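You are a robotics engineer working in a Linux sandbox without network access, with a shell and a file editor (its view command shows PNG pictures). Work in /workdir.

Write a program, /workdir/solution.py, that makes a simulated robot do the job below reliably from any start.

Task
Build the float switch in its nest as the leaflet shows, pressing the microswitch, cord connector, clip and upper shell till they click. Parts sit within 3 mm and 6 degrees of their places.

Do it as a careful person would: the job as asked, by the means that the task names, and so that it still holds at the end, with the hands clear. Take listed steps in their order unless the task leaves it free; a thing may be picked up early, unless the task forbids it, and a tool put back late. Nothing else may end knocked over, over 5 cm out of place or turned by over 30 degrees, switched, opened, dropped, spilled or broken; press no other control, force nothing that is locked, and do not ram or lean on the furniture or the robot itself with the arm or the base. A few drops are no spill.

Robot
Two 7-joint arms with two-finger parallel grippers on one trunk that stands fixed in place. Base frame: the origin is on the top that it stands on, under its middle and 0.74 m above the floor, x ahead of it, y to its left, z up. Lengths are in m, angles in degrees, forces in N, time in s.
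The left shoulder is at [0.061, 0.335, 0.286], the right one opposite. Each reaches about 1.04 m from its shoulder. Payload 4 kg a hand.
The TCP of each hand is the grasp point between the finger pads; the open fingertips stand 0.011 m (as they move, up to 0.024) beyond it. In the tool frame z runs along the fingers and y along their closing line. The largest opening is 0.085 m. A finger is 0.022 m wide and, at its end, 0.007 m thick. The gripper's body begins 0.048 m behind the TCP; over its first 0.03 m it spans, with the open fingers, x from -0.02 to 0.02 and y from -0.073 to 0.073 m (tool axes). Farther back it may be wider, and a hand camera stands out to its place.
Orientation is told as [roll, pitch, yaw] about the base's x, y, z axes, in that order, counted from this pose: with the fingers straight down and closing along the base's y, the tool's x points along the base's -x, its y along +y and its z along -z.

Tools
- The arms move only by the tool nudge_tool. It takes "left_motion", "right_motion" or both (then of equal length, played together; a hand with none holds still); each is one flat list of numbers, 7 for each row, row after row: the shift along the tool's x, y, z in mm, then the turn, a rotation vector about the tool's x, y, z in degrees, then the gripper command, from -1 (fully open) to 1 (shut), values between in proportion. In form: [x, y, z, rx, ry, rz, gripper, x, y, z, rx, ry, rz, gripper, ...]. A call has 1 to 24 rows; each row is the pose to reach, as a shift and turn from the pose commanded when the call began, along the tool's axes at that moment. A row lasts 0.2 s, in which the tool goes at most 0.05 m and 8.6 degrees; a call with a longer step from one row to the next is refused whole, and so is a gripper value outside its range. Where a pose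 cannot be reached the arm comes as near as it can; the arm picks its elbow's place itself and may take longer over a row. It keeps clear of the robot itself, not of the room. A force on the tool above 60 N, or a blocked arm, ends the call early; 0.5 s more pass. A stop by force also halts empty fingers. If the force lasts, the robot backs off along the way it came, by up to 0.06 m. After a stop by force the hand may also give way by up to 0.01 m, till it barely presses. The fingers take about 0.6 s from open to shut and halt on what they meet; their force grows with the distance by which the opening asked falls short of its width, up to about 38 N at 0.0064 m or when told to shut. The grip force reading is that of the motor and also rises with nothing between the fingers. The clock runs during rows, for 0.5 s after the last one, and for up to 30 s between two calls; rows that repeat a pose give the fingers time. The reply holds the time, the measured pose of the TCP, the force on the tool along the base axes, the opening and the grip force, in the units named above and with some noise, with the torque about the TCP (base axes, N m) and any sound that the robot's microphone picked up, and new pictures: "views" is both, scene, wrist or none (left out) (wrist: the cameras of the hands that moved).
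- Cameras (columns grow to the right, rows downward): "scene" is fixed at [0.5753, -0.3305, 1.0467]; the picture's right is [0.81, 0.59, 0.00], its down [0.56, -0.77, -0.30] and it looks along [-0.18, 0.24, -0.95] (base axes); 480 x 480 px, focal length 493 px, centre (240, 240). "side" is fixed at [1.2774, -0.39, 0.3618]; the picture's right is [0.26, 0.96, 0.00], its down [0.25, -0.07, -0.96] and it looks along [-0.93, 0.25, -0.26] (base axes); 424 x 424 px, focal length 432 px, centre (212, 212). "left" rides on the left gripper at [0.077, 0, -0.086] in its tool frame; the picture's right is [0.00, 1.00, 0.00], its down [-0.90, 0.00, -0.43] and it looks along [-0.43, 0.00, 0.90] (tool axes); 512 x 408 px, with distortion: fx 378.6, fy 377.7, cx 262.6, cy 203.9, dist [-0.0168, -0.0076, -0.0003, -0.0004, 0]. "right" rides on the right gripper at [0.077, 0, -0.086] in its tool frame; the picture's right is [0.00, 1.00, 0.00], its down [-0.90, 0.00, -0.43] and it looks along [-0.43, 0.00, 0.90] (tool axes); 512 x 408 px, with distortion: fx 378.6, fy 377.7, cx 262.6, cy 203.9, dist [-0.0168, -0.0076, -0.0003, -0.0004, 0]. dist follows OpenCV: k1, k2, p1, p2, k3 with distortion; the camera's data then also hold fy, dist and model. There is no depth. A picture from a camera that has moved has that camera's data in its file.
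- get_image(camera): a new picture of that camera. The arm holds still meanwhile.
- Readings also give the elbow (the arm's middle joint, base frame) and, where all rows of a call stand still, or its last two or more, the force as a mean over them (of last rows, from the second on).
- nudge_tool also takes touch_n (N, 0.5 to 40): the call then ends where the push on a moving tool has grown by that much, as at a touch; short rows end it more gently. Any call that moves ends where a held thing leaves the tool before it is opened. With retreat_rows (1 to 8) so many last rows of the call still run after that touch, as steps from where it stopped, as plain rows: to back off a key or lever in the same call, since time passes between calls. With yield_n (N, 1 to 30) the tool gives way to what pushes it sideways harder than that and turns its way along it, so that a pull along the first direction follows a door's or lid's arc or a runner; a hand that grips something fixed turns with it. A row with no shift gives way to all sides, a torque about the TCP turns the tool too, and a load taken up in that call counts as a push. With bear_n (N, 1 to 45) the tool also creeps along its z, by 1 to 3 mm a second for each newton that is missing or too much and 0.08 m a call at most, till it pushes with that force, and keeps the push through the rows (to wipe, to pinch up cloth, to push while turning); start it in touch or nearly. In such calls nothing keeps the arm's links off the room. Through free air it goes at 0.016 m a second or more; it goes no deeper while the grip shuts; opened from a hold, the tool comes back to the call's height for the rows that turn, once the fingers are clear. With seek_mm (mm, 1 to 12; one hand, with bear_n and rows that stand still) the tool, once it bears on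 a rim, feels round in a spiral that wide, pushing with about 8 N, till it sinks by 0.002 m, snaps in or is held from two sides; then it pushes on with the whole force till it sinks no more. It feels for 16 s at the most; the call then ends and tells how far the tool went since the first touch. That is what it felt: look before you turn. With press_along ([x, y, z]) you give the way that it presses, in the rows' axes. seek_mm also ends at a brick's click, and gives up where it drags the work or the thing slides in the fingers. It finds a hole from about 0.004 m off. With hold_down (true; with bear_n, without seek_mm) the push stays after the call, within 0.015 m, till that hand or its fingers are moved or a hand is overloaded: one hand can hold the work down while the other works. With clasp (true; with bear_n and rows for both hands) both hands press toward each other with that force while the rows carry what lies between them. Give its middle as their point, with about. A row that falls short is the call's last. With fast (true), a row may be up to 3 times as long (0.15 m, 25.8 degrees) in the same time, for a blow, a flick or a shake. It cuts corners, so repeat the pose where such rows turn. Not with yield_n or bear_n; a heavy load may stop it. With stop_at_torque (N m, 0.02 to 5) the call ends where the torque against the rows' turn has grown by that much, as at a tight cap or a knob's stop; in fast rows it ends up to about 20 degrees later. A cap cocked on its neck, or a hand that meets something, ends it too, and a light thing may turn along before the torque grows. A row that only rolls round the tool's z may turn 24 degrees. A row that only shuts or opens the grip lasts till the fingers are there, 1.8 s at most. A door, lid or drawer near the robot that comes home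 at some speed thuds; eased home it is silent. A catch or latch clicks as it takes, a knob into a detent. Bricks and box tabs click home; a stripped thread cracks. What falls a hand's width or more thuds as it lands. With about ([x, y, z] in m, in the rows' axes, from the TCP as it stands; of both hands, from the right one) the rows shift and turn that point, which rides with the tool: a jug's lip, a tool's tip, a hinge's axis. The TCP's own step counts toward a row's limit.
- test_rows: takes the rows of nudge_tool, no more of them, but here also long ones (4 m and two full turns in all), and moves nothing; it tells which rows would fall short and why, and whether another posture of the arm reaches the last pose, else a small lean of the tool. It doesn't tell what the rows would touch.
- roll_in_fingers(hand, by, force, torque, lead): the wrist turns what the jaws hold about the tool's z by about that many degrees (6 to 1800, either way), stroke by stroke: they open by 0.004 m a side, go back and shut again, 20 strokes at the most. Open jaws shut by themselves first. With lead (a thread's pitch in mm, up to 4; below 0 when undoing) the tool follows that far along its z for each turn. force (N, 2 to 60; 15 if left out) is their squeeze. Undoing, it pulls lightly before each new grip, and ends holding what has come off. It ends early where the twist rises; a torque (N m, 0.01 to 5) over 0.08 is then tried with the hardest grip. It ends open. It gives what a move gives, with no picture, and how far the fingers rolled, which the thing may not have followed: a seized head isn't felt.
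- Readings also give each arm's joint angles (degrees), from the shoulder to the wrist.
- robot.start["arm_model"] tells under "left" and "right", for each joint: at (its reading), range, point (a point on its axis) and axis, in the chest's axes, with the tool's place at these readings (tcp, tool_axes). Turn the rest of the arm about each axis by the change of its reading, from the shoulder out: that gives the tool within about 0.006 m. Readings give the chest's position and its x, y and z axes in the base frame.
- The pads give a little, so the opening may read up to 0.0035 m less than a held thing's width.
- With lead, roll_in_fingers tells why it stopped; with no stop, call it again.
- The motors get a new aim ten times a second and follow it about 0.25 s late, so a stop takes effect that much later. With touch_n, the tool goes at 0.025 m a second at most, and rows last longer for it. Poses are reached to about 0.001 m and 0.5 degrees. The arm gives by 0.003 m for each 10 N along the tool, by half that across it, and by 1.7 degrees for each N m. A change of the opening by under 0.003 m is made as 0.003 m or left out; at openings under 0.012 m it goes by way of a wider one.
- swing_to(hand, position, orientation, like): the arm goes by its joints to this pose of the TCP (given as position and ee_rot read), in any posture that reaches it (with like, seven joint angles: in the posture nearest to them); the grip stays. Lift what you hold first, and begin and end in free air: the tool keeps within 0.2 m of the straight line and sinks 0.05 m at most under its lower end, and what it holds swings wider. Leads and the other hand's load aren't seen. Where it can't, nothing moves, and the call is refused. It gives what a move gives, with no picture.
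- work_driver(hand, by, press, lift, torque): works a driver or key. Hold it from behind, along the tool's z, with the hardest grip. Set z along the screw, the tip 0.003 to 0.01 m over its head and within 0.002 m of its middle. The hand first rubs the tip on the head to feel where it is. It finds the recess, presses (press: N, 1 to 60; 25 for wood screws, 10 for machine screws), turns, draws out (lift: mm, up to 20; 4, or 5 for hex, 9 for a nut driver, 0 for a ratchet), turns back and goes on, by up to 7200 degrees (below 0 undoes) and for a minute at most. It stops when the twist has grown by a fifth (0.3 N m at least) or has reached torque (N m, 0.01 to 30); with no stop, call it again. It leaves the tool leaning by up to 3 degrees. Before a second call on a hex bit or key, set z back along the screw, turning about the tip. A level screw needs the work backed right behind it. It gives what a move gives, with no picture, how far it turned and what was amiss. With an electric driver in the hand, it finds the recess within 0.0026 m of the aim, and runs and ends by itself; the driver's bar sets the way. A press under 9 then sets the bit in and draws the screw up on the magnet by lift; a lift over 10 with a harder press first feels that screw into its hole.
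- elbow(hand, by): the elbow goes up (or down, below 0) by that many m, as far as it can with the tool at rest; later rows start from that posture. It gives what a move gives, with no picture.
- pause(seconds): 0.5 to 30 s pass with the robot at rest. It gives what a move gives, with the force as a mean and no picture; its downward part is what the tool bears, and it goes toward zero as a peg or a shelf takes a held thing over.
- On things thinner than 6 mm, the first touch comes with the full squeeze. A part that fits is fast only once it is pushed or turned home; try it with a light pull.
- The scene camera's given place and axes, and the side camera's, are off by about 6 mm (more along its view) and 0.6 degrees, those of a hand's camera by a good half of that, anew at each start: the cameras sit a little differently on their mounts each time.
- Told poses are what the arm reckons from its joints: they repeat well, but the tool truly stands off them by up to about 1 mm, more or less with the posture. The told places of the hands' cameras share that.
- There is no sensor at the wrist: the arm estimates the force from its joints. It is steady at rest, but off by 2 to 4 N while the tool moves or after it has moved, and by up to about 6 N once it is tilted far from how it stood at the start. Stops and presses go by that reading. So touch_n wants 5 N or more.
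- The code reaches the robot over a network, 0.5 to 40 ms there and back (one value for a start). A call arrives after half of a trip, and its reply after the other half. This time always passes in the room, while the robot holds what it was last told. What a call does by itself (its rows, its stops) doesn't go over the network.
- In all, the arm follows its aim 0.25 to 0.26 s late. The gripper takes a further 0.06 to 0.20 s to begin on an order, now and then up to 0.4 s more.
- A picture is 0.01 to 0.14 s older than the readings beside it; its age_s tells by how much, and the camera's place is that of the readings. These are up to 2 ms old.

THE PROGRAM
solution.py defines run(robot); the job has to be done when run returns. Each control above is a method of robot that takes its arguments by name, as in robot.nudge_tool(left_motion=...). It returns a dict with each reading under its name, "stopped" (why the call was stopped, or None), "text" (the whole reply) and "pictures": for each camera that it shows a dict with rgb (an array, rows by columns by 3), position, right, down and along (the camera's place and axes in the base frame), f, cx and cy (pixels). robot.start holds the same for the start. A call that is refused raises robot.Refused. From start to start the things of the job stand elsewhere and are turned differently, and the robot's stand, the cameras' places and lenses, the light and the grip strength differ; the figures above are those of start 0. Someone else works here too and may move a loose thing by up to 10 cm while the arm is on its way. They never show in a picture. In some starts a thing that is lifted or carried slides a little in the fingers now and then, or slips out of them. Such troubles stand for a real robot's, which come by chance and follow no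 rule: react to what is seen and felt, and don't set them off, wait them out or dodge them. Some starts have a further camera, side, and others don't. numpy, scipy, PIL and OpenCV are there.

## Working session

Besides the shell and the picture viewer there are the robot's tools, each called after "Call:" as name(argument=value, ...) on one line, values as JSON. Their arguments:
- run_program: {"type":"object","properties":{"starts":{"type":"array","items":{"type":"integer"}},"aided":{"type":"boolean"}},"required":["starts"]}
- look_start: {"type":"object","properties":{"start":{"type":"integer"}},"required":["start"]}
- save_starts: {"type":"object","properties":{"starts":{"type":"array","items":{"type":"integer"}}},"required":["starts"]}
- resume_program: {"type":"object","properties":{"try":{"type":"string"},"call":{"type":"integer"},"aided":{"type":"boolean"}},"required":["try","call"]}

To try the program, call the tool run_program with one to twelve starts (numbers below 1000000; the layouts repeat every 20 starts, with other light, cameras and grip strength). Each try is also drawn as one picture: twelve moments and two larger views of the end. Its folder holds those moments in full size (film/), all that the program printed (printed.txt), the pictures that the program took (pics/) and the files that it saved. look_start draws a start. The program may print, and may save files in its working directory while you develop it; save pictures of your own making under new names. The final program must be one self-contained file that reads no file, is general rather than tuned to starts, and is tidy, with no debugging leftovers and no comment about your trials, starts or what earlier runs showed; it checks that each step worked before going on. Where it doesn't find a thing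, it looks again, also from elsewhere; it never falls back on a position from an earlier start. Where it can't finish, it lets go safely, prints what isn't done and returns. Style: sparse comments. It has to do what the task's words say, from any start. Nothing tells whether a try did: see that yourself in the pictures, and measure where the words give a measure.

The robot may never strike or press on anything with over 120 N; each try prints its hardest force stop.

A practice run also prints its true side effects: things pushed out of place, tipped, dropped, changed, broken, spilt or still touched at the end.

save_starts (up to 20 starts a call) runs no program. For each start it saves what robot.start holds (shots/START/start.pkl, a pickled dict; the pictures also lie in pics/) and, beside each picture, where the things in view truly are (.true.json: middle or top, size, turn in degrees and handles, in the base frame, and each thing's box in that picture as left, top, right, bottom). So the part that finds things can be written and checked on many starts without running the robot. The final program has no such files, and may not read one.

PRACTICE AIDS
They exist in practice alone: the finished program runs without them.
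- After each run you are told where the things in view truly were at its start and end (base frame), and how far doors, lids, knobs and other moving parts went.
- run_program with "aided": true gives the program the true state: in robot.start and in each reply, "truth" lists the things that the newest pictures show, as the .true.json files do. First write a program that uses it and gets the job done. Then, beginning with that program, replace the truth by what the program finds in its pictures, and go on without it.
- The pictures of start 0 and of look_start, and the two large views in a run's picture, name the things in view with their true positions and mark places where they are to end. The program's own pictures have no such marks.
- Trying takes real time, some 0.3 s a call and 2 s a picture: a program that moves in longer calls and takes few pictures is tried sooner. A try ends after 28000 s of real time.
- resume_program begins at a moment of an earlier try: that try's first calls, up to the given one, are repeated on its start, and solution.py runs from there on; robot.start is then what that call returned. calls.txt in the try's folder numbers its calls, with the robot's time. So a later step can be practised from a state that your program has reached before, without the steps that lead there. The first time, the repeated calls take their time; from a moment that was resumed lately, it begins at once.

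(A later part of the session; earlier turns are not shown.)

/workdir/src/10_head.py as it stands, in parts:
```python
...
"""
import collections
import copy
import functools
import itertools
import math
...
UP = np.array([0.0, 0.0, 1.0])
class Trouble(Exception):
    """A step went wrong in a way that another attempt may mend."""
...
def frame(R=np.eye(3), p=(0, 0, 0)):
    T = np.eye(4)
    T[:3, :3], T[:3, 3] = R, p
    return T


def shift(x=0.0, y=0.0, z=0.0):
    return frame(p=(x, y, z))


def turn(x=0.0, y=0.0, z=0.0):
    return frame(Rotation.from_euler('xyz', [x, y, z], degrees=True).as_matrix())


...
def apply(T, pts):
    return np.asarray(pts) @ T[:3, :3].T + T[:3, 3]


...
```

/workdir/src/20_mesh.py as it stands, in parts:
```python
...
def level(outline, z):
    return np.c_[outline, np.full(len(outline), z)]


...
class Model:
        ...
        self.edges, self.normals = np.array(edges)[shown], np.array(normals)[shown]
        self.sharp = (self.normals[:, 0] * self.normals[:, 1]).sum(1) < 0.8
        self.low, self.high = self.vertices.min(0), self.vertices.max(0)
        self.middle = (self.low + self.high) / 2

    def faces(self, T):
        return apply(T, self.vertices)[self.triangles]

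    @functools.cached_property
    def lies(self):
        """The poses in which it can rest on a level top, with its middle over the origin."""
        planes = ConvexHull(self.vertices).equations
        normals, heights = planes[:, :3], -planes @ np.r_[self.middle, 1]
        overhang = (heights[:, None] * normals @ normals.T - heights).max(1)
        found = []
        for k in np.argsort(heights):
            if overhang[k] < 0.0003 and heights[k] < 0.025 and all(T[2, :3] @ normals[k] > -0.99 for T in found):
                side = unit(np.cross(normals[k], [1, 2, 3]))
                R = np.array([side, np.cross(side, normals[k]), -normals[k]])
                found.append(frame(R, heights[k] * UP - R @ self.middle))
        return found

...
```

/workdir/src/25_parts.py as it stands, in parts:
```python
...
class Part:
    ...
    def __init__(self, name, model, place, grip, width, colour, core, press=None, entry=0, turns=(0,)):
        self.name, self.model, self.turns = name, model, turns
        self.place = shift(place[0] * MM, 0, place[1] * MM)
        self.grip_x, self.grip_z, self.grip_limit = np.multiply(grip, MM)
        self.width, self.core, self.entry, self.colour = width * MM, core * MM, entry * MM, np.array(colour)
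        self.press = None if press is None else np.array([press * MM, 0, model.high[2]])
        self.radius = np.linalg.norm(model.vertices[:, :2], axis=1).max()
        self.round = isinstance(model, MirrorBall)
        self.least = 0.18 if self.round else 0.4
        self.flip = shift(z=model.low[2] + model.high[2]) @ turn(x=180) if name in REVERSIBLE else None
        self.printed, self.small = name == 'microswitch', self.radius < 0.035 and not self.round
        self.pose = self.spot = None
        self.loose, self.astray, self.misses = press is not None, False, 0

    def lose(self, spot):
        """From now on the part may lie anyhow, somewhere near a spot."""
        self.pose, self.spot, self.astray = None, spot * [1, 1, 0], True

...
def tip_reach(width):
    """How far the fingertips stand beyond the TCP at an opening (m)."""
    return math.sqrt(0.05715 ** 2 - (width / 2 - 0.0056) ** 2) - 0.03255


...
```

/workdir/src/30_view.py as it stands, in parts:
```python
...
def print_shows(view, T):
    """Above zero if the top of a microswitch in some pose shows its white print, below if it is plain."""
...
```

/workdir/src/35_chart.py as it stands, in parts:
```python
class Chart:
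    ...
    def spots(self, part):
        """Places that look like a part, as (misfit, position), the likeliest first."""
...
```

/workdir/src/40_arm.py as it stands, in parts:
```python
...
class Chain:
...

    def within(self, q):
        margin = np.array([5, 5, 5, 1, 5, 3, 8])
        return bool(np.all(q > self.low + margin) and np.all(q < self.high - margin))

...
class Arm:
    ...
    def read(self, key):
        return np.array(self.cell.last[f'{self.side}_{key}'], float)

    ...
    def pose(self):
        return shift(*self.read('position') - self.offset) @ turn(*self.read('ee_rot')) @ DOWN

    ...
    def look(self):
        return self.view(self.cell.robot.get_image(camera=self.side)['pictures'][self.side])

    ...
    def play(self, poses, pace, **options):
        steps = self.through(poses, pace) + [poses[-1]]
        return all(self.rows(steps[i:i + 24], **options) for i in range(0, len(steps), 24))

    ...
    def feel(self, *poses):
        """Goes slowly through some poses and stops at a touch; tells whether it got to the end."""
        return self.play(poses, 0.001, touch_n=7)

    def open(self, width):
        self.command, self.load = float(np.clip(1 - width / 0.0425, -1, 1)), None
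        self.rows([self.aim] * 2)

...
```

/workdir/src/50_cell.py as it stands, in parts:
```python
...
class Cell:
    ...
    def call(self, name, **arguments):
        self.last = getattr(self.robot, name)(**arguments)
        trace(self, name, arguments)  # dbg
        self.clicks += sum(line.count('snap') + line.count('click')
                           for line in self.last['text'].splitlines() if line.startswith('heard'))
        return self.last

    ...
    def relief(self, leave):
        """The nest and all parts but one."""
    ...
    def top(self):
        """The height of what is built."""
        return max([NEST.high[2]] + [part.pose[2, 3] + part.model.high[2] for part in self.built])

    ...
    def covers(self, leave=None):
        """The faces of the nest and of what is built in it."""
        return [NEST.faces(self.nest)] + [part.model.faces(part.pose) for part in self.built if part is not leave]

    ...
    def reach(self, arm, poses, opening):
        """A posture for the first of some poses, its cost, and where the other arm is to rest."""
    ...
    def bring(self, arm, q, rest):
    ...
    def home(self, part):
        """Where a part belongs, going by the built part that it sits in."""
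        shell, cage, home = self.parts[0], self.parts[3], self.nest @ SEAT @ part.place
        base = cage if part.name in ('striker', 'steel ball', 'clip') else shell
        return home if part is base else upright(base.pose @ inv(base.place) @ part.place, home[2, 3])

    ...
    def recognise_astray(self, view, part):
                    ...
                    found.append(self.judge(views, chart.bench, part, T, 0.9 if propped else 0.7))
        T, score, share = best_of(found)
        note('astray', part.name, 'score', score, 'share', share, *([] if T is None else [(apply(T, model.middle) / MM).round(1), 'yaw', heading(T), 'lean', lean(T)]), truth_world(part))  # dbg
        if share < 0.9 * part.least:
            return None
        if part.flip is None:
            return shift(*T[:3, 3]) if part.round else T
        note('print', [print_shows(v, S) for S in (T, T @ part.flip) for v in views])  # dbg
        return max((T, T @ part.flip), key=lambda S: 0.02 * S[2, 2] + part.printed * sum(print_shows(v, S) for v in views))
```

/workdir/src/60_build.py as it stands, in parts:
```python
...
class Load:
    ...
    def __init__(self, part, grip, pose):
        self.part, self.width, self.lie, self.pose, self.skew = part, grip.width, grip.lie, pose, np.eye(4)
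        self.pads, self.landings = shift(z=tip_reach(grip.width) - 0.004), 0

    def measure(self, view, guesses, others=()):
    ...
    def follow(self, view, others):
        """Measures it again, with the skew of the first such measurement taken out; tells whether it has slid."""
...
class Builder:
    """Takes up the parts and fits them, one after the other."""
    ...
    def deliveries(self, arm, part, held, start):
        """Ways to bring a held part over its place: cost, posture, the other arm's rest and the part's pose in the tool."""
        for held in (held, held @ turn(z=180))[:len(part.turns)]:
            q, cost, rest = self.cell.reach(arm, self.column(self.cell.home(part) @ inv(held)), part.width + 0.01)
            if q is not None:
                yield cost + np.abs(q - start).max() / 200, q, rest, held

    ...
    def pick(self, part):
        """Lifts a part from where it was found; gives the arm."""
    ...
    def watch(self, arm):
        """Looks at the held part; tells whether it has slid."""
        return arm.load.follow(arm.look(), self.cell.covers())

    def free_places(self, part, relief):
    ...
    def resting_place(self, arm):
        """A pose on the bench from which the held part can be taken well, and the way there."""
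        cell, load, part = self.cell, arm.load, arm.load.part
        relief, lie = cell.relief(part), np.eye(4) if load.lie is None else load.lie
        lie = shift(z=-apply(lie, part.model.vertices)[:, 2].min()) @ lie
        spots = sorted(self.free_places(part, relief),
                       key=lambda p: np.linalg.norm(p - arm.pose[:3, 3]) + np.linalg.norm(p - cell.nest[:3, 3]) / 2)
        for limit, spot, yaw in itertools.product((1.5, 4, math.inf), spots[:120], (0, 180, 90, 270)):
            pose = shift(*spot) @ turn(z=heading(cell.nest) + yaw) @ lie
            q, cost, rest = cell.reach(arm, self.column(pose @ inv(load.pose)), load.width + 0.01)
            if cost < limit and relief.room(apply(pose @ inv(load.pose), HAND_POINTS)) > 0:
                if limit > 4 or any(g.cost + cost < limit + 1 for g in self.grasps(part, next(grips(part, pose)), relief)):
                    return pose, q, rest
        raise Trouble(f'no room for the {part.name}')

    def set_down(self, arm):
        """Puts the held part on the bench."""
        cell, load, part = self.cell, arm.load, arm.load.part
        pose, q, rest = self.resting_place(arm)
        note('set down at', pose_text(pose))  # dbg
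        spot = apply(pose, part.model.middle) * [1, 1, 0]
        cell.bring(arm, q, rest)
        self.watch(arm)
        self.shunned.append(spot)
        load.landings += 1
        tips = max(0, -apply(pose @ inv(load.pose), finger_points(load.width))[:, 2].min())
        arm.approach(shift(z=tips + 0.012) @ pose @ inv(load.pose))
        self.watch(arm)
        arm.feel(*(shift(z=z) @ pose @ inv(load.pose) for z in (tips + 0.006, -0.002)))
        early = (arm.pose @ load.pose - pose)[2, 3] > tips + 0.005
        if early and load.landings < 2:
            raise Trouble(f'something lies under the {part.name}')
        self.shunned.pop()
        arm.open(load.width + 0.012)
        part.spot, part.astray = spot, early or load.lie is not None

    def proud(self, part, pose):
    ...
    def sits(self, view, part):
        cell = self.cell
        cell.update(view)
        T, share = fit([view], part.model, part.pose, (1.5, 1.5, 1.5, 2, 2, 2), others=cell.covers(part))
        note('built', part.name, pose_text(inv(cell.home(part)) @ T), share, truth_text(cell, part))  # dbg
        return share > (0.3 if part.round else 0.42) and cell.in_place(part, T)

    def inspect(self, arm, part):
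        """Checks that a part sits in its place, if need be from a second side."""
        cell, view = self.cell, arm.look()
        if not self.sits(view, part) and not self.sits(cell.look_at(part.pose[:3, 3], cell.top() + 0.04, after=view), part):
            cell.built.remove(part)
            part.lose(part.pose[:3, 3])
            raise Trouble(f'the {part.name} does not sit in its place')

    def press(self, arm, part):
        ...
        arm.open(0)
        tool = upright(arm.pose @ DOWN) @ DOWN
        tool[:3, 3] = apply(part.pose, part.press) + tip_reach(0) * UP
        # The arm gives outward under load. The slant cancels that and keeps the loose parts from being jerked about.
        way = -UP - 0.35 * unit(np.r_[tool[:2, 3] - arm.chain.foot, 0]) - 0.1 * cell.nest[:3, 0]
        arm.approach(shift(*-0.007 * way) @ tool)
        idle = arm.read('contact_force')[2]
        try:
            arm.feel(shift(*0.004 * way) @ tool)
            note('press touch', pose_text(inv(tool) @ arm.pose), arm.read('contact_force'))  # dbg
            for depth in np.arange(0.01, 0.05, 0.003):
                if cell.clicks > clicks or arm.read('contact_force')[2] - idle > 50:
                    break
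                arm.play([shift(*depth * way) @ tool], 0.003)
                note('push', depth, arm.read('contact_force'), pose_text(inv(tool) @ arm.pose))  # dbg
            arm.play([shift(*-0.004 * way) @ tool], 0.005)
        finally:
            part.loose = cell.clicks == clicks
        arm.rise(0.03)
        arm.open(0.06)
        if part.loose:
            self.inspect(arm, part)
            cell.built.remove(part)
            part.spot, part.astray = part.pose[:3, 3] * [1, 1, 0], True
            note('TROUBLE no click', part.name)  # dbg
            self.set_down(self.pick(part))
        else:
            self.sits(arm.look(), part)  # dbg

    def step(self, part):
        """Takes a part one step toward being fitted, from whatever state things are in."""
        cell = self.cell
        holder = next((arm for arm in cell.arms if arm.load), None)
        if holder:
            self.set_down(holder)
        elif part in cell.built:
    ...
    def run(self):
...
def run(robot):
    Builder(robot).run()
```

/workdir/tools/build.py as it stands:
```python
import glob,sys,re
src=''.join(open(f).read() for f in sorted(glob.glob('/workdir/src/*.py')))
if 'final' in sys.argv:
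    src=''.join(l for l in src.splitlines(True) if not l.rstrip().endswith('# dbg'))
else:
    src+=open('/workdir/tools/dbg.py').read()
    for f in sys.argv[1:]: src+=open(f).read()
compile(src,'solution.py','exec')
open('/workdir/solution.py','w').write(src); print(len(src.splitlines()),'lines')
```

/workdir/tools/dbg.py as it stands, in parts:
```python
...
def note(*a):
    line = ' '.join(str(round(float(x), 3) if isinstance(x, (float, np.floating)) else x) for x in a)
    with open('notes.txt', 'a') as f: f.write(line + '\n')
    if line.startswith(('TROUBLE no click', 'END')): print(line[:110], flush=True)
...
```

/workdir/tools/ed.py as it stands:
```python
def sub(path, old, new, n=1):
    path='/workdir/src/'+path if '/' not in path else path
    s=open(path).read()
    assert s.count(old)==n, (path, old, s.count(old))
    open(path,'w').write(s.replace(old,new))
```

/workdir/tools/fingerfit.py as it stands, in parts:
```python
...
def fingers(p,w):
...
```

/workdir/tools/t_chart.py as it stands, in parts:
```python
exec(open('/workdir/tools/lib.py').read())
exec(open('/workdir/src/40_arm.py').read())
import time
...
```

```bash
cd /workdir; cp -r src src_025; python3 - <<'E'
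exec(open('tools/ed.py').read())
sub('10_head.py',"import collections\nimport copy\n","import collections\nimport contextlib\nimport copy\n")
sub('25_parts.py',"        self.pose = self.spot = None\n","        self.pose, self.spot, self.top = None, None, UP\n")
sub('25_parts.py',"self.pose, self.spot, self.astray = None, spot * [1, 1, 0], True","self.pose, self.spot, self.top, self.astray = None, spot * [1, 1, 0], UP, True")
sub('40_arm.py',"        return bool(np.all(q > self.low + margin) and np.all(q < self.high - margin))",
 "        return bool(np.all(q > self.low + margin) and np.all(q < self.high - margin) and abs(q[5]) > 15)")
sub('40_arm.py',"    def within(self, q):\n","    def within(self, q):\n        \"\"\"Whether a posture keeps off the joints' limits and off a straight wrist, where the elbow would swing about.\"\"\"\n")
sub('50_cell.py',"        return max((T, T @ part.flip), key=lambda S: 0.02 * S[2, 2] + part.printed * sum(print_shows(v, S) for v in views))",
"""        return max((T, T @ part.flip),
                   key=lambda S: 0.02 * S[:3, 2] @ part.top + part.printed * sum(print_shows(v, S) for v in views))
""")
sub('60_build.py',"        self.pads, self.landings = shift(z=tip_reach(grip.width) - 0.004), 0\n",
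"        self.pads, self.picked, self.landings = shift(z=tip_reach(grip.width) - 0.004), grip.pose, 0\n")
sub('60_build.py','''        """Looks at the held part; tells whether it has slid."""
        return arm.load.follow(arm.look(), self.cell.covers())
''','''        """Looks whether a part that is to be fitted has slid in the fingers."""
        if arm.load.lie is None:
            arm.load.follow(arm.look(), self.cell.covers())
''')
sub('60_build.py','''        relief, lie = cell.relief(part), np.eye(4) if load.lie is None else load.lie
        lie = shift(z=-apply(lie, part.model.vertices)[:, 2].min()) @ lie
''','''        relief = cell.relief(part)
        lies = [part.model.resting(T) for T in (np.eye(4) if load.lie is None else load.lie, load.picked)]
''')
sub('60_build.py',"for limit, spot, yaw in itertools.product((1.5, 4, math.inf), spots[:120], (0, 180, 90, 270)):","for lie, limit, spot, yaw in itertools.product(lies, (1.5, 4, math.inf), spots[:120], (0, 180, 90, 270)):")
sub('60_build.py',"        part.spot, part.astray = spot, early or load.lie is not None\n","        part.spot, part.top, part.astray = spot, pose[:3, 2], early or load.lie is not None\n")
sub('20_mesh.py','''    @functools.cached_property
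    def lies(self):
        """The poses in which it can rest on a level top, with its middle over the origin."""
''','''    def resting(self, T):
        """It turned as in a pose, but with its middle over the origin and its lowest point at that level."""
        T = frame(T[:3, :3]) @ shift(*-self.middle)
        return shift(z=-apply(T, self.vertices)[:, 2].min()) @ T

    @functools.cached_property
    def lies(self):
        """The poses in which it can rest on a level top."""
''')
sub('20_mesh.py','''                R = np.array([side, np.cross(side, normals[k]), -normals[k]])
                found.append(frame(R, heights[k] * UP - R @ self.middle))
''','''                found.append(self.resting(np.array([side, np.cross(side, normals[k]), -normals[k]])))
''')
sub('60_build.py','''        try:
            arm.feel(shift(*0.004 * way) @ tool)''','''        with contextlib.suppress(Trouble):
            arm.feel(shift(*0.004 * way) @ tool)''')
sub('60_build.py','''            arm.play([shift(*-0.004 * way) @ tool], 0.005)
        finally:
            part.loose = cell.clicks == clicks
''','''        part.loose = cell.clicks == clicks
        arm.play([shift(*-0.004 * way) @ tool], 0.005)
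''')
sub('60_build.py','''        if part.loose:
            self.inspect(arm, part)
            cell.built.remove(part)
            part.spot, part.astray = part.pose[:3, 3] * [1, 1, 0], True
            note('TROUBLE no click', part.name)  # dbg
            self.set_down(self.pick(part))
        else:
            self.sits(arm.look(), part)  # dbg
''','''        if part.loose:
            self.take_out(arm, part)
        else:  # dbg
            self.sits(arm.look(), part)  # dbg

    def take_out(self, arm, part):
        """Puts a part that does not click back on the bench; one that could be upside down is taken to be so."""
        self.inspect(arm, part)
        self.cell.built.remove(part)
        part.spot, part.astray = part.pose[:3, 3] * [1, 1, 0], True
        if part.flip is not None:
            part.pose = part.pose @ part.flip
        note('TROUBLE no click', part.name)  # dbg
        self.set_down(self.pick(part))
''')
E
cat > tools/x_drop.py <<'E'

_pick = Builder.pick
_DROPS = collections.Counter()
MODE, TIMES, WHICH = 'bench', 1, None
def _dropping_pick(self, part):
    arm = _pick(self, part)
    if arm.load.lie is not None or _DROPS[part.name] >= TIMES or (WHICH and part.name not in WHICH):
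        return arm
    _DROPS[part.name] += 1
    rng = np.random.default_rng(int(abs(arm.pose[:2, 3].sum()) * 1e6))
    cell, load = self.cell, arm.load
    if MODE == 'nest':
        _, q, rest, load.pose = min(self.deliveries(arm, part, load.pose, arm.joints), key=lambda o: o[0])
        cell.bring(arm, q, rest)
    back = arm.aim
    for _ in range(30):
        if MODE == 'nest':
            T = shift(*rng.uniform(-1, 1, 2) * (0.025, 0.025)) @ back @ turn(0, rng.uniform(-10, 10), rng.uniform(-20, 20))
        else:
            big = 0.3 if 'shell' in part.name or part.round else 1
            T = back @ turn(big * rng.uniform(-35, 35), big * rng.uniform(-50, 50), 0)
        q, cost, rest = cell.reach(arm, [T], 0.06)
        if cost < 1.5 and np.abs(q - arm.joints).max() < 70:
            cell.bring(arm, q, rest)
            break
    arm.open(load.width + 0.012)
    arm.open(0)
    part.lose(apply(arm.pose, (0, 0, 0.02)))
    raise Trouble(f'TEST DROP of the {part.name}')
Builder.pick = _dropping_pick
E
grep -n "=====\|astray cord\|grasp\|set down\|TROUBLE" runs/025_start21/notes.txt | sed -n 14,44p | cut -c1-190
```

```text
95:===== cord connector 239.9 137
97:grasp (0, 0) True right width 0.016 lie None
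102:TROUBLE TEST DROP of the cord connector 265.3 154
103:===== cord connector 265.3 154
105:astray cord connector 6.594 0.687 (481.3 -58.4 17.4 | -89.5 6.7 157.0) lean 89.535 TRUE c(478.0 -65.0 18.0) yaw 157.0 tilt 90 z [0.008, 0.028]
108:grasp (30, 0) False right width 0.031 lie 0.0
114:set down at (463.2 9.4 0.0 | 0.0 0.0 -83.2)
118:===== cord connector 316.6 178
120:astray cord connector 4.333 0.457 (461.4 13.1 -1.3 | 1.0 9.0 -97.4) lean 9.021 TRUE c(462.0 9.0 8.0) yaw -94.0 tilt 180 z [0.0, 0.016]
123:grasp (0, 0) False right width 0.016 lie 0.0
128:set down at (472.7 8.6 0.0 | 0.0 0.0 0.0)
132:===== cord connector 373.3 201
134:astray cord connector 8.067 0.696 (472.9 8.6 15.8 | -180.0 -0.0 0.5) lean 179.998 TRUE c(474.0 9.0 8.0) yaw 0.0 tilt 180 z [0.0, 0.016]
137:grasp (48, 0) False right width 0.029 lie 90.002
142:set down at (456.7 7.8 7.9 | 90.0 -0.0 90.0)
145:===== cord connector 427.1 227
147:astray cord connector 6.168 0.532 (458.3 9.5 8.0 | 90.0 -0.0 89.5) lean 90.002 TRUE c(467.0 9.0 8.0) yaw 90.0 tilt 90 z [0.0, 0.016]
150:grasp (36, 0) False right width 0.029 lie 0.0
155:set down at (464.8 7.8 0.0 | -0.0 0.0 90.0)
158:TROUBLE the cord connector slipped out of the fingers 473.9 245
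159:===== cord connector 473.9 245
161:astray cord connector 3.492 0.398 (440.4 -92.0 11.0 | -27.5 68.0 174.0) lean 70.58 TRUE c(445.0 -91.0 24.0) yaw -169.0 tilt 110 z [0.012, 0.036]
165:astray cord connector 4.17 0.4 (448.3 -93.9 35.6 | 27.1 -76.1 -8.7) lean 77.688 TRUE c(445.0 -91.0 24.0) yaw -169.0 tilt 110 z [0.012, 0.036]
169:astray cord connector 2.494 0.29 (595.3 -147.4 -3.4 | -39.4 -85.6 -4.1) lean 86.641 TRUE c(445.0 -91.0 24.0) yaw -169.0 tilt 110 z [0.012, 0.036]
173:astray cord connector 3.115 0.336 (597.2 -158.0 3.8 | 26.7 -75.0 -91.3) lean 76.593 TRUE c(445.0 -91.0 24.0) yaw -169.0 tilt 110 z [0.012, 0.036]
177:astray cord connector 2.695 0.311 (593.1 -145.7 -5.0 | -16.5 -71.5 -5.7) lean 72.258 TRUE c(445.0 -91.0 24.0) yaw -169.0 tilt 110 z [0.012, 0.036]
181:astray cord connector 3.12 0.337 (602.0 -145.7 15.0 | -132.7 -81.5 129.8) lean 95.741 TRUE c(445.0 -91.0 24.0) yaw -169.0 tilt 110 z [0.012, 0.036]
185:astray cord connector 4.673 0.458 (290.4 -206.3 4.7 | -87.1 -8.9 -3.7) lean 87.121 TRUE c(445.0 -91.0 24.0) yaw -169.0 tilt 110 z [0.012, 0.036]
190:grasp (-32, 6) False right width 0.031 lie 87.121
193:TROUBLE the cord connector is no longer there 635.0 313
194:===== cord connector 635.0 313
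```

```bash
cd /workdir; cat > tools/x_mid.py <<'E'

# fresh program state on a resumed world: BUILT parts are taken as fitted
def _run(spy):
    import glob
    spy.start, _ = pickle.load(open(glob.glob('/workdir/runs/' + MID)[0] + '/log.pkl', 'rb'))
    b = Builder(spy); cell = b.cell
    cell.call('pause', seconds=0.5)
    for arm in cell.arms:
        arm.aim = arm.pose; arm.open(0.07)
    _survey = cell.survey
    def survey():
        _survey()
        for p in cell.parts[:BUILT]:
            p.pose, p.spot, p.loose = cell.home(p), None, False
            cell.built.append(p)
        for name, spot in LOST.items():
            next(p for p in cell.parts if p.name == name).lose(np.array(spot))
    cell.survey = survey
    if UPTO: b.undone = lambda: [p for p in cell.parts[:UPTO] if p.loose or p not in cell.built]
    b.run()
E
cat > tools/x1.py <<'E'
MID, BUILT, LOST, UPTO = '025_start21', 2, {'cord connector': (0.474, 0.009, 0)}, 3
E
python3 tools/build.py tools/x_mid.py tools/x1.py; sed -n 200,203p runs/025_start21/calls.txt | cut -c1-200
```

```text
1911 lines
200 372.1 s nudge_tool
201 373.3 s nudge_tool
202 374.8 s nudge_tool
203 376.1 s swing_to
```

Call:
resume_program(try="025_start21", call=201, aided=true)

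```text
start 21: the program ran to its end; ended at 922 s after 388 calls; force stops 0; side effects: none; picture: runs/026_start21/film.png
truly, at the start (base frame, m): lower shell middle [0.41, 0.081, 0.009], turned 147.0 degrees; ball cage middle [0.294, -0.182, 0.008], turned 87.0 degrees; striker middle [0.281, -0.077, 0.01], turned 38.0 degrees; steel ball middle [0.616, -0.081, 0.01], turned -126.0 degrees; microswitch middle [0.184, -0.176, 0.005], turned 151.0 degrees; cord connector middle [0.528, 0.001, 0.008], turned -111.0 degrees; cage clip middle [0.734, -0.087, 0.008], turned 59.0 degrees; upper shell middle [0.399, -0.247, 0.014], turned 166.0 degrees; leaflet middle [0.417, 0.258, 0.133], turned 3.0 degrees
truly, at the end (base frame, m): lower shell middle [0.46, -0.101, 0.019], turned -2.0 degrees; ball cage middle [0.294, -0.182, 0.008], turned 87.0 degrees; striker middle [0.281, -0.077, 0.01], turned 38.0 degrees; steel ball middle [0.616, -0.081, 0.01], turned -126.0 degrees; microswitch middle [0.134, -0.15, 0.005], turned 35.0 degrees; cord connector middle [0.497, -0.207, 0.008], turned 0.0 degrees; cage clip middle [0.734, -0.087, 0.008], turned 59.0 degrees; upper shell middle [0.399, -0.247, 0.014], turned 166.0 degrees
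Trouble: the cord connector does not go in
Trouble: the cord connector does not go in
Trouble: the cord connector does not go in
Trouble: the cord connector does not go in
Not done: cord connector
END sim time 921.9 calls 388 real 463
```

```bash
cd /workdir; grep -v "^nest moved\|^in hand\|as much as was asked" runs/026_start21/notes.txt | cut -c1-190 | head -70; sed -n 60,95p runs/025_start21/notes.txt | cut -c1-170
```

```text
nest (463.8 -104.9 0.0 | 0.0 0.0 -2.0) 0.854
leaflet (439.8 159.1 0.0 | 0.0 0.0 3.0) 0.732
mount left [3.5207 0.5935 1.2122] [ 0.0648  0.1539 -0.1147] 0.782
mount left [3.5258 0.5529 1.4781] [ 0.0246  0.1731 -0.0655] 0.744
mount left [3.6055 0.4195 1.1997] [-0.0109  0.1404 -0.0445] 0.754
mount left [3.453  0.6051 1.9151] [-0.0087  0.1947 -0.1067] 0.757
nest (452.1 -99.7 0.5 | 0.0 0.0 0.0) 0.59 [0.59, 0.35]
spot lower shell None []
spot microswitch [ 0.129  -0.1485  0.    ] [0.6, 4.8, 10.0]
spot cord connector None [3.2, 5.6, 5.9]
spot ball cage [ 0.2882 -0.1817  0.    ] [0.1, 2.5, 3.0]
spot striker [ 0.2757 -0.0767  0.    ] [0.3, 14.5, 15.5]
spot steel ball [ 0.6168 -0.0843  0.    ] [1.2, 3.3, 3.4]
spot clip [ 0.7345 -0.0893  0.    ] [0.3]
spot upper shell [ 0.3971 -0.2462  0.    ] [0.2]
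===== cord connector 393.6 16
guesses cord connector [4.55, 4.53, 4.53, 4.43, 4.14, 4.14, 4.09, 4.04]
astray cord connector score 9.667 share 0.618 [504.8 -60.3  16.5] yaw 71.033 lean 2.428 TRUE c(505.0 -61.0 16.0) yaw 70.0 tilt 180 z [0.008, 0.024]
print [-0.659822076248255, -0.4103947397777689, 0, 0]
astray took 8.407 views 17 19
grasp (0, 0) False right width 0.016 lie 0.0
mount right [ 2.1016  1.1497 -6.9989] [ 0.0518  0.1034 -0.2347] 0.53
mount right [ 2.1181  0.4748 -4.6893] [ 0.0354  0.0695 -0.2792] 0.786
mount right [ 2.1088  0.2464 -5.4325] [ 0.0305  0.0889 -0.268 ] 0.769
mount right [ 2.1212  0.6956 -4.2264] [ 0.109   0.0837 -0.224 ] 0.751
track (504.5 -61.4 8.6 | -0.8 -2.1 70.3) 0.763
track (505.0 -61.2 8.7 | -0.4 -1.4 70.4) 0.838
gripped (505.2 -61.2 8.8 | -0.3 -1.2 70.6) 0.802 width 0.016 in hand (0.0 0.0 -0.1 | 0.2 0.4 0.1)
set down at (495.3 8.3 0.0 | 0.0 0.0 0.0)
===== cord connector 445.4 42
guesses cord connector [4.39, 4.36, 4.01, 3.71, 3.57, 3.57, 3.51, 3.51]
astray cord connector score 11.043 share 0.68 [494.9   8.3   8.1] yaw 0.461 lean 0.002 TRUE c(495.0 9.0 8.0) yaw 0.0 tilt 180 z [0.0, 0.016]
print [0.09067408559549442, 0.17087321480801632, 0, 0]
astray took 5.736 views 44 46
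grasp (0, 0) True right width 0.016 lie None
track (494.3 8.5 0.1 | 0.0 -0.0 0.5) 0.702
track (494.4 8.1 0.0 | 0.0 -0.0 -0.0) 0.697
gripped (494.6 8.4 -0.0 | 0.0 -0.1 0.1) 0.71 width 0.016 in hand (0.4 -0.0 -0.2 | -0.1 -0.4 -0.1)
hover error (-0.6 0.8 46.0 | 0.0 -0.1 0.1)
hover error (-1.5 -0.0 17.0 | 0.0 -0.1 0.1)
down (-0.1 -0.2 14.0 | -0.0 -0.3 0.0) [-0.2  1.6  3.9] proud 14.052
hover error (-0.8 0.0 22.4 | -0.0 -0.1 0.2)
hover error (-1.2 -0.4 17.0 | 0.0 -0.2 0.2)
down (-0.3 0.2 14.2 | -0.0 -0.3 0.1) [-1.   2.4  3.1] proud 14.287
hover error (-0.5 -0.2 22.3 | 0.0 -0.2 0.2)
hover error (-1.0 -0.5 16.9 | -0.0 -0.1 0.2)
down (-1.0 -0.2 14.6 | -0.0 -0.3 0.1) [-0.2  1.5  3.1] proud 14.676
hover error (-3.1 -0.5 21.8 | 0.0 -0.1 0.2)
hover error (-1.8 -0.4 16.7 | -0.0 -0.1 0.2)
down (-1.8 -0.1 14.4 | -0.0 -0.3 0.1) [-0.2 -0.6  2.9] proud 14.448
NOTE resync (-1.8 0.3 0.8 | -0.0 0.2 -0.2)
hover error (-2.3 -1.1 21.5 | -0.0 -0.1 0.2)
hover error (-0.5 -0.0 17.4 | -0.0 0.3 -0.1)
down (-0.3 0.1 14.1 | -0.0 0.0 -0.2) [-0.2  0.2  2.9] proud 14.076
hover error (-1.1 1.1 22.4 | 0.0 0.1 -0.2)
hover error (-0.4 -0.0 17.1 | -0.0 0.1 -0.1)
down (-0.8 0.2 14.3 | -0.0 0.0 -0.2) [0.1 0.5 3. ] proud 14.272
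TROUBLE the cord connector does not go in 512.5 100
===== cord connector 512.5 100
set down at (495.3 -207.7 0.0 | 0.0 0.0 0.0)
===== cord connector 523.0 107
recognise cord connector 0.628 (495.8 -207.7 -0.0 | 0.0 -0.0 0.6) colour 0.063
grasp (0, 0) True right width 0.016 lie None
track (495.1 -207.6 -0.0 | 0.0 -0.0 0.2) 0.651
track (495.1 -207.2 -0.0 | 0.0 -0.0 -0.2) 0.687
gripped (495.1 -207.1 -0.0 | 0.1 0.2 -0.1) 0.731 width 0.016 in hand (0.3 -0.0 -0.1 | -0.1 0.1 0.0)
hover error (-0.6 0.1 46.4 | 0.0 0.2 0.1)
hover error (-0.8 -0.6 17.4 | 0.1 0.2 0.0)
down (-0.3 0.1 14.5 | 0.1 0.1 -0.0) [ 1.2 -1.2  2.9] proud 14.58
hover error (-0.7 -0.1 21.9 | 0.1 0.2 0.0)
astray took 3.753 views 87 89
grasp (42, 0) False right width 0.022 lie 90.135
track (155.6 -168.6 10.2 | 179.6 -0.1 131.5) 0.671
track (156.0 -168.4 9.9 | 179.3 -0.4 131.6) 0.678
TROUBLE the fingers did not close on the microswitch 161.2 99
===== microswitch 161.2 99
guesses microswitch [5.53, 4.98, 4.61, 4.49, 4.42, 4.24, 4.21, 4.13, 4.07, 4.05]
astray microswitch 9.878 0.769 (154.4 -167.2 0.1 | -0.0 -0.0 131.4) lean 0.004 TRUE c(155.0 -169.0 5.0) yaw 131.0 tilt 0 z [0.0, 0.011]
   rivals [(180, 8.7, 0.74), (178, 8.0, 0.74), (180, 6.4, 0.57), (174, 5.6, 0.55), (99, 4.0, 0.46)]
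astray took 3.637 views 102 104
grasp (0, 0) True left width 0.028 lie None
track (154.4 -167.4 0.1 | -0.0 -0.0 131.7) 0.882
track (154.6 -167.2 -0.0 | -0.0 -0.0 131.4) 0.783
gripped (154.8 -167.3 -0.0 | -0.0 -0.3 131.5) 0.792 width 0.028 in hand (-0.1 -0.0 -0.2 | -0.1 -0.3 -0.2)
in hand (-0.1 0.1 -0.1 | 0.0 0.1 0.1) kept 0.811 free 0.812 px 0.225 0.028
in hand (-0.8 0.1 -1.2 | 0.0 -0.3 0.1) kept 0.743 free 0.786 px 0.442 0.028
nest moved (-0.0 1.1 0.8 | 0.0 0.0 0.0) 0.81 / lower shell (0.0 -0.1 0.0 | -0.0 0.0 0.1) 0.75
hover error (-0.2 -1.0 41.5 | 0.1 0.0 -0.2)
in hand (-0.6 0.1 -0.8 | -0.0 1.9 -0.0) kept 0.715 free 0.775 px 1.073 0.028
nest moved (0.0 -0.1 -0.2 | 0.0 0.0 -0.0) 0.77 / lower shell (0.1 -0.1 0.0 | -0.0 0.0 0.2) 0.68
hover error (-0.1 -0.1 9.8 | 0.1 0.0 -0.2)
in hand (-0.6 0.1 -0.7 | -0.0 1.5 -0.0) kept 0.709 free 0.762 px 0.927 0.028
down (0.2 -0.3 1.0 | 0.1 -0.1 -0.2) [1.  0.3 4.5] proud 1.058
nest moved (-0.1 -0.1 0.1 | 0.0 0.0 0.0) 0.81 / lower shell (0.1 -0.1 0.0 | -0.0 0.0 0.1) 0.70
built microswitch (0.5 -0.3 1.2 | 0.3 -0.9 0.3) 0.752 TRUE c(22.6 -0.2 16.7) yaw 0 tilt 0 z [0.019, 0.03]
   [nudge_tool t=229.3] stopped in row 12 (left hand): the force on the tool changed by as much as was asked; the commanded pose now lies on the row's line, as far along 
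press touch (-0.1 -0.1 -0.5 | -0.1 0.1 0.0) [ 1.  -0.8  2. ]
push 0.01 [ 1.8 -1.2 15.4] (-0.3 -0.2 -0.3 | -0.6 0.6 -0.0)
push 0.013 [ 1.7 -1.  19.7] (-0.5 -0.2 -0.3 | -0.7 0.7 -0.0)
push 0.016 [ 1.1  0.  23.9] (-0.6 -0.2 -0.2 | -0.8 0.8 0.0)
push 0.019 [ 1.2  0.6 28.2] (-0.5 -0.5 -0.2 | -1.0 1.0 0.0)
   [nudge_tool t=235.3] heard: snap
push 0.022 [ 1.7  0.  30.3] (-0.4 -0.8 0.8 | -1.0 1.0 0.0)
nest moved (-0.2 -0.0 0.1 | 0.0 0.0 0.0) 0.83 / lower shell (0.2 -0.3 0.0 | -0.0 0.0 -0.0) 0.73
built microswitch (0.3 -0.1 0.3 | 0.5 0.0 0.3) 0.79 TRUE c(22.8 -0.2 14.7) yaw -0 tilt 0 z [0.018, 0.029]
===== cord connector 239.9 137
```

View /workdir/runs/026_start21/film.png

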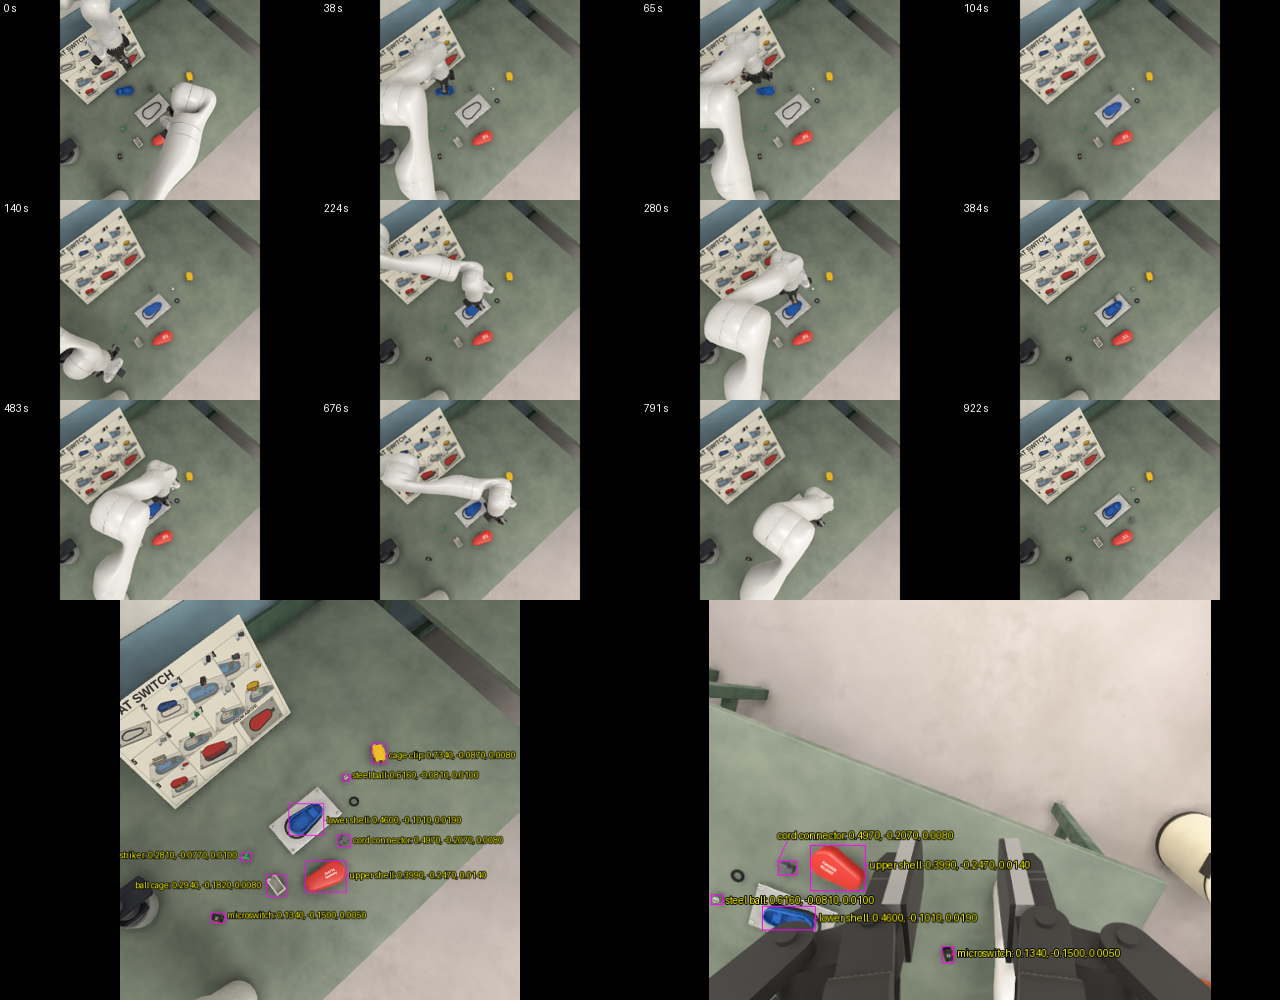

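```bash
cd /workdir; cat > tools/x_flip.py <<'E'

# the first time, these parts are taken to be upside down, so that the program really turns them over
FLIP = ['cord connector']
_step = Builder.step
def _flip_step(self, part):
    if part.name in FLIP:
        FLIP.remove(part.name)
        part.top, part.astray = -UP, True
    return _step(self, part)
Builder.step = _flip_step
E
python3 tools/build.py tools/x_flip.py
```

```text
1900 lines
```

Call:
run_program(starts=[19], aided=true)

```text
start 19: the program ran to its end; ended at 659 s after 398 calls; force stops 0; side effects: none; picture: runs/027_start19/film.png
truly, at the start (base frame, m): lower shell middle [0.384, -0.19, 0.009], turned -65.0 degrees; ball cage middle [0.294, -0.211, 0.008], turned -40.0 degrees; striker middle [0.474, -0.254, 0.01], turned -18.0 degrees; steel ball middle [0.57, 0.015, 0.01], turned -27.0 degrees; microswitch middle [0.554, 0.079, 0.005], turned -58.0 degrees; cord connector middle [0.608, -0.203, 0.008], turned 94.0 degrees; cage clip middle [0.23, -0.009, 0.008], turned 26.0 degrees; upper shell middle [0.662, -0.059, 0.014], turned 115.0 degrees; leaflet middle [0.558, 0.25, 0.133], turned 11.0 degrees
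truly, at the end (base frame, m): lower shell middle [0.502, -0.1, 0.017], turned 0.0 degrees; ball cage middle [0.484, -0.1, 0.02], turned 0.0 degrees; striker middle [0.506, -0.1, 0.025], turned 0.0 degrees; steel ball middle [0.48, -0.1, 0.024], turned -26.0 degrees; microswitch middle [0.524, -0.1, 0.023], turned 0.0 degrees; cord connector middle [0.56, -0.099, 0.022], turned 1.0 degrees; cage clip middle [0.484, -0.1, 0.032], turned 0.0 degrees; upper shell middle [0.502, -0.1, 0.032], turned 1.0 degrees
TROUBLE no click cord connector
The float switch is built.
END sim time 658.6 calls 398 real 525
```

```bash
cd /workdir; awk '/===== cord/{f=1} /===== ball cage/{f=0} f' runs/027_start19/notes.txt | grep -v "^nest moved\|^in hand\|as much as was asked\|^hover\|^guesses\|^print\|^track\|astray took" | cut -c1-190; python3 tools/rep.py 27 27
```

```text
===== cord connector 104.7 79
astray cord connector score 9.832 share 0.612 [ 607.2 -203.9    7.5] yaw 93.389 lean 179.99 TRUE c(608.0 -203.0 8.0) yaw 94.0 tilt 0 z [0.0, 0.016]
grasp (24, 0) False right width 0.029 lie 102.011
gripped (608.0 -204.0 15.0 | -179.7 0.2 94.6) 0.565 width 0.03 in hand (0.2 -0.0 0.3 | -0.0 -0.2 -0.7)
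set down at (548.8 -223.8 10.7 | 102.0 -0.0 -179.9)
===== cord connector 155.8 99
astray cord connector score 8.871 share 0.563 [ 547.5 -217.9    7.4] yaw -179.211 lean 90.003 TRUE c(549.0 -217.0 8.0) yaw -180.0 tilt 90 z [0.0, 0.016]
grasp (36, 0) False right width 0.029 lie 0.0
gripped (548.4 -225.1 7.1 | 89.7 0.1 -178.2) 0.568 width 0.03 in hand (0.1 -0.4 0.1 | -0.3 1.4 0.3)
set down at (524.8 -216.0 0.0 | 0.0 0.0 -179.9)
===== cord connector 200.2 122
astray cord connector score 9.108 share 0.575 [ 524.2 -215.5    7.9] yaw 179.971 lean 179.994 TRUE c(527.0 -215.0 8.0) yaw -179.0 tilt 180 z [0.0, 0.016]
recognise striker 0.8 (472.0 -254.4 -0.0 | -0.0 0.0 -17.6) colour 1.129
grasp (0, 0) True right width 0.016 lie None
gripped (526.1 -215.7 -0.4 | -0.1 0.1 -179.7) 0.657 width 0.016 in hand (0.1 0.0 -0.0 | -0.1 0.1 -0.1)
down (0.1 -0.2 1.0 | -0.0 0.2 0.1) [ 1.4 -1.2  2.5] proud 1.083
built cord connector (0.8 -0.1 0.6 | -0.0 -0.6 0.3) 0.813 TRUE c(59.2 1.4 15.7) yaw 0 tilt 180 z [0.014, 0.03]
press touch (0.0 -0.1 0.4 | -0.2 -0.1 0.0) [ 1.2 -0.5  5.8]
push 0.01 [ 3.1 -1.2 13.3] (0.3 -0.2 0.4 | -0.3 -0.6 0.1)
push 0.013 [ 3.2 -0.9 17.4] (0.4 -0.2 0.4 | -0.4 -0.8 0.1)
push 0.016 [ 2.7 -1.5 22. ] (0.5 -0.2 0.4 | -0.5 -0.9 0.1)
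push 0.019 [ 2.7 -2.1 26.6] (0.5 0.0 0.5 | -0.5 -1.1 0.1)
push 0.022 [ 3.2 -1.3 32.8] (0.7 -0.1 0.5 | -0.7 -1.4 0.1)
push 0.025 [ 3.4 -1.8 36.3] (0.9 -0.1 0.5 | -0.7 -1.6 0.1)
push 0.028 [ 3.  -1.5 39.8] (1.0 -0.2 0.5 | -0.8 -1.7 0.1)
push 0.031 [ 2.9 -1.9 44.7] (1.3 -0.5 0.5 | -0.8 -1.9 0.1)
push 0.034 [ 2.5 -2.6 49.7] (1.4 -0.5 0.6 | -0.9 -2.1 0.1)
push 0.037 [ 3.7 -2.2 53.1] (1.7 -0.5 0.6 | -1.0 -2.4 0.1)
built cord connector (0.6 0.3 0.4 | -0.5 -0.8 0.3) 0.753 TRUE c(58.2 2.6 15.7) yaw 0 tilt 180 z [0.014, 0.03]
TROUBLE no click cord connector
grasp (0, 0) False right width 0.016 lie 180.0
gripped (558.4 -100.3 28.5 | 179.8 -0.1 0.6) 0.625 width 0.016 in hand (0.0 0.2 0.2 | 0.1 0.2 -0.5)
set down at (499.2 0.0 16.0 | 180.0 0.0 -0.1)
===== cord connector 292.6 180
astray cord connector score 10.173 share 0.664 [499.5   0.5   7.4] yaw -0.139 lean 0.005 TRUE c(501.0 2.0 8.0) yaw 0.0 tilt 180 z [0.0, 0.016]
grasp (42, 0) False left width 0.029 lie 90.007
gripped (500.8 2.5 15.7 | -179.7 -0.2 -0.7) 0.638 width 0.03 in hand (0.2 0.1 -0.1 | 0.2 0.1 0.1)
set down at (492.0 -0.8 7.9 | 90.0 -0.0 89.9)
===== cord connector 346.1 201
astray cord connector score 9.581 share 0.594 [499.9   0.3   8.1] yaw 89.424 lean 89.998 TRUE c(499.0 0.0 8.0) yaw 89.0 tilt 90 z [0.0, 0.016]
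grasp (36, 0) False right width 0.029 lie 0.0
gripped (491.1 -1.0 6.8 | 89.7 -0.0 89.6) 0.522 width 0.03 in hand (0.1 -0.2 -0.0 | -0.1 1.1 -0.2)
set down at (500.0 -0.8 0.0 | 0.0 0.0 89.9)
===== cord connector 403.1 224
astray cord connector score 10.673 share 0.65 [502.4   1.5   7.9] yaw 89.549 lean 179.997 TRUE c(502.0 1.0 8.0) yaw 90.0 tilt 0 z [0.0, 0.016]
grasp (0, 0) True left width 0.016 lie None
gripped (502.5 0.7 0.2 | 0.0 0.2 89.8) 0.745 width 0.016 in hand (-0.1 0.1 -0.2 | 0.2 0.2 0.1)
down (0.5 -0.5 1.4 | -0.2 -0.1 0.0) [-0.8 -0.4  4.8] proud 1.447
built cord connector (0.5 -0.2 1.4 | 0.2 0.5 -0.1) 0.827 TRUE c(56.3 -0.4 14.8) yaw 1 tilt 0 z [0.015, 0.031]
press touch (0.0 -0.4 -0.6 | -0.1 0.0 -0.0) [ 0.1 -0.7  7.2]
push 0.01 [ 1.4 -0.2 14. ] (-0.2 -0.6 -0.4 | -0.4 0.4 -0.1)
push 0.013 [ 2.1 -0.9 17.7] (-0.3 -0.7 -0.3 | -0.5 0.6 -0.1)
push 0.016 [ 2.3 -0.3 21.4] (-0.4 -0.7 -0.2 | -0.6 0.7 -0.1)
push 0.019 [ 2.4 -0.5 25.1] (-0.5 -0.8 -0.1 | -0.8 0.9 -0.1)
push 0.022 [ 2.2 -0.2 28. ] (-0.8 -0.8 0.1 | -1.0 1.1 -0.1)
   [nudge_tool t=464.2] heard: snap
push 0.025 [ 3.4 -0.7 31.3] (-0.6 -0.9 0.6 | -1.0 1.4 -0.1)
built cord connector (0.6 0.0 0.6 | 0.3 0.5 -0.1) 0.817 TRUE c(56.2 0.8 13.7) yaw 1 tilt 0 z [0.014, 0.03]
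## 027_start19 DONE snaps 4 ['END sim time 658.6 calls 398 real 525']
    cord connector : astray cord connector score 9.832 share 0.612 [ 607.2 -203.9    7.5] yaw 93.389 lean 179.99 TRUE c(608.0 -203.0 8.0) yaw 94.0 tilt 0 z [0.0, 0.016]
    cord connector : grasp (24, 0) False right width 0.029 lie 102.011
    cord connector : set down at (548.8 -223.8 10.7 | 102.0 -0.0 -179.9)
    cord connector : astray cord connector score 8.871 share 0.563 [ 547.5 -217.9    7.4] yaw -179.211 lean 90.003 TRUE c(549.0 -217.0 8.0) yaw -180.0 tilt 90 z [0.0, 0.016]
    cord connector : grasp (36, 0) False right width 0.029 lie 0.0
    cord connector : set down at (524.8 -216.0 0.0 | 0.0 0.0 -179.9)
    cord connector : astray cord connector score 9.108 share 0.575 [ 524.2 -215.5    7.9] yaw 179.971 lean 179.994 TRUE c(527.0 -215.0 8.0) yaw -179.0 tilt 180 z [0.0, 0.016]
    cord connector : TROUBLE no click cord connector
    cord connector : grasp (0, 0) False right width 0.016 lie 180.0
    cord connector : set down at (499.2 0.0 16.0 | 180.0 0.0 -0.1)
    cord connector : astray cord connector score 10.173 share 0.664 [499.5   0.5   7.4] yaw -0.139 lean 0.005 TRUE c(501.0 2.0 8.0) yaw 0.0 tilt 180 z [0.0, 0.016]
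    cord connector : grasp (42, 0) False left width 0.029 lie 90.007
    cord connector : set down at (492.0 -0.8 7.9 | 90.0 -0.0 89.9)
    cord connector : astray cord connector score 9.581 share 0.594 [499.9   0.3   8.1] yaw 89.424 lean 89.998 TRUE c(499.0 0.0 8.0) yaw 89.0 tilt 90 z [0.0, 0.016]
    cord connector : grasp (36, 0) False right width 0.029 lie 0.0
    cord connector : set down at (500.0 -0.8 0.0 | 0.0 0.0 89.9)
    cord connector : astray cord connector score 10.673 share 0.65 [502.4   1.5   7.9] yaw 89.549 lean 179.997 TRUE c(502.0 1.0 8.0) yaw 90.0 tilt 0 z [0.0, 0.016]
    upper shell : down (0.3 0.3 2.3 | -0.1 -0.4 -0.0) [ 0.2 -1.6  5.4] proud 2.589
```

```bash
cd /workdir; python3 tools/build.py tools/x_drop.py
```

```text
1920 lines
```

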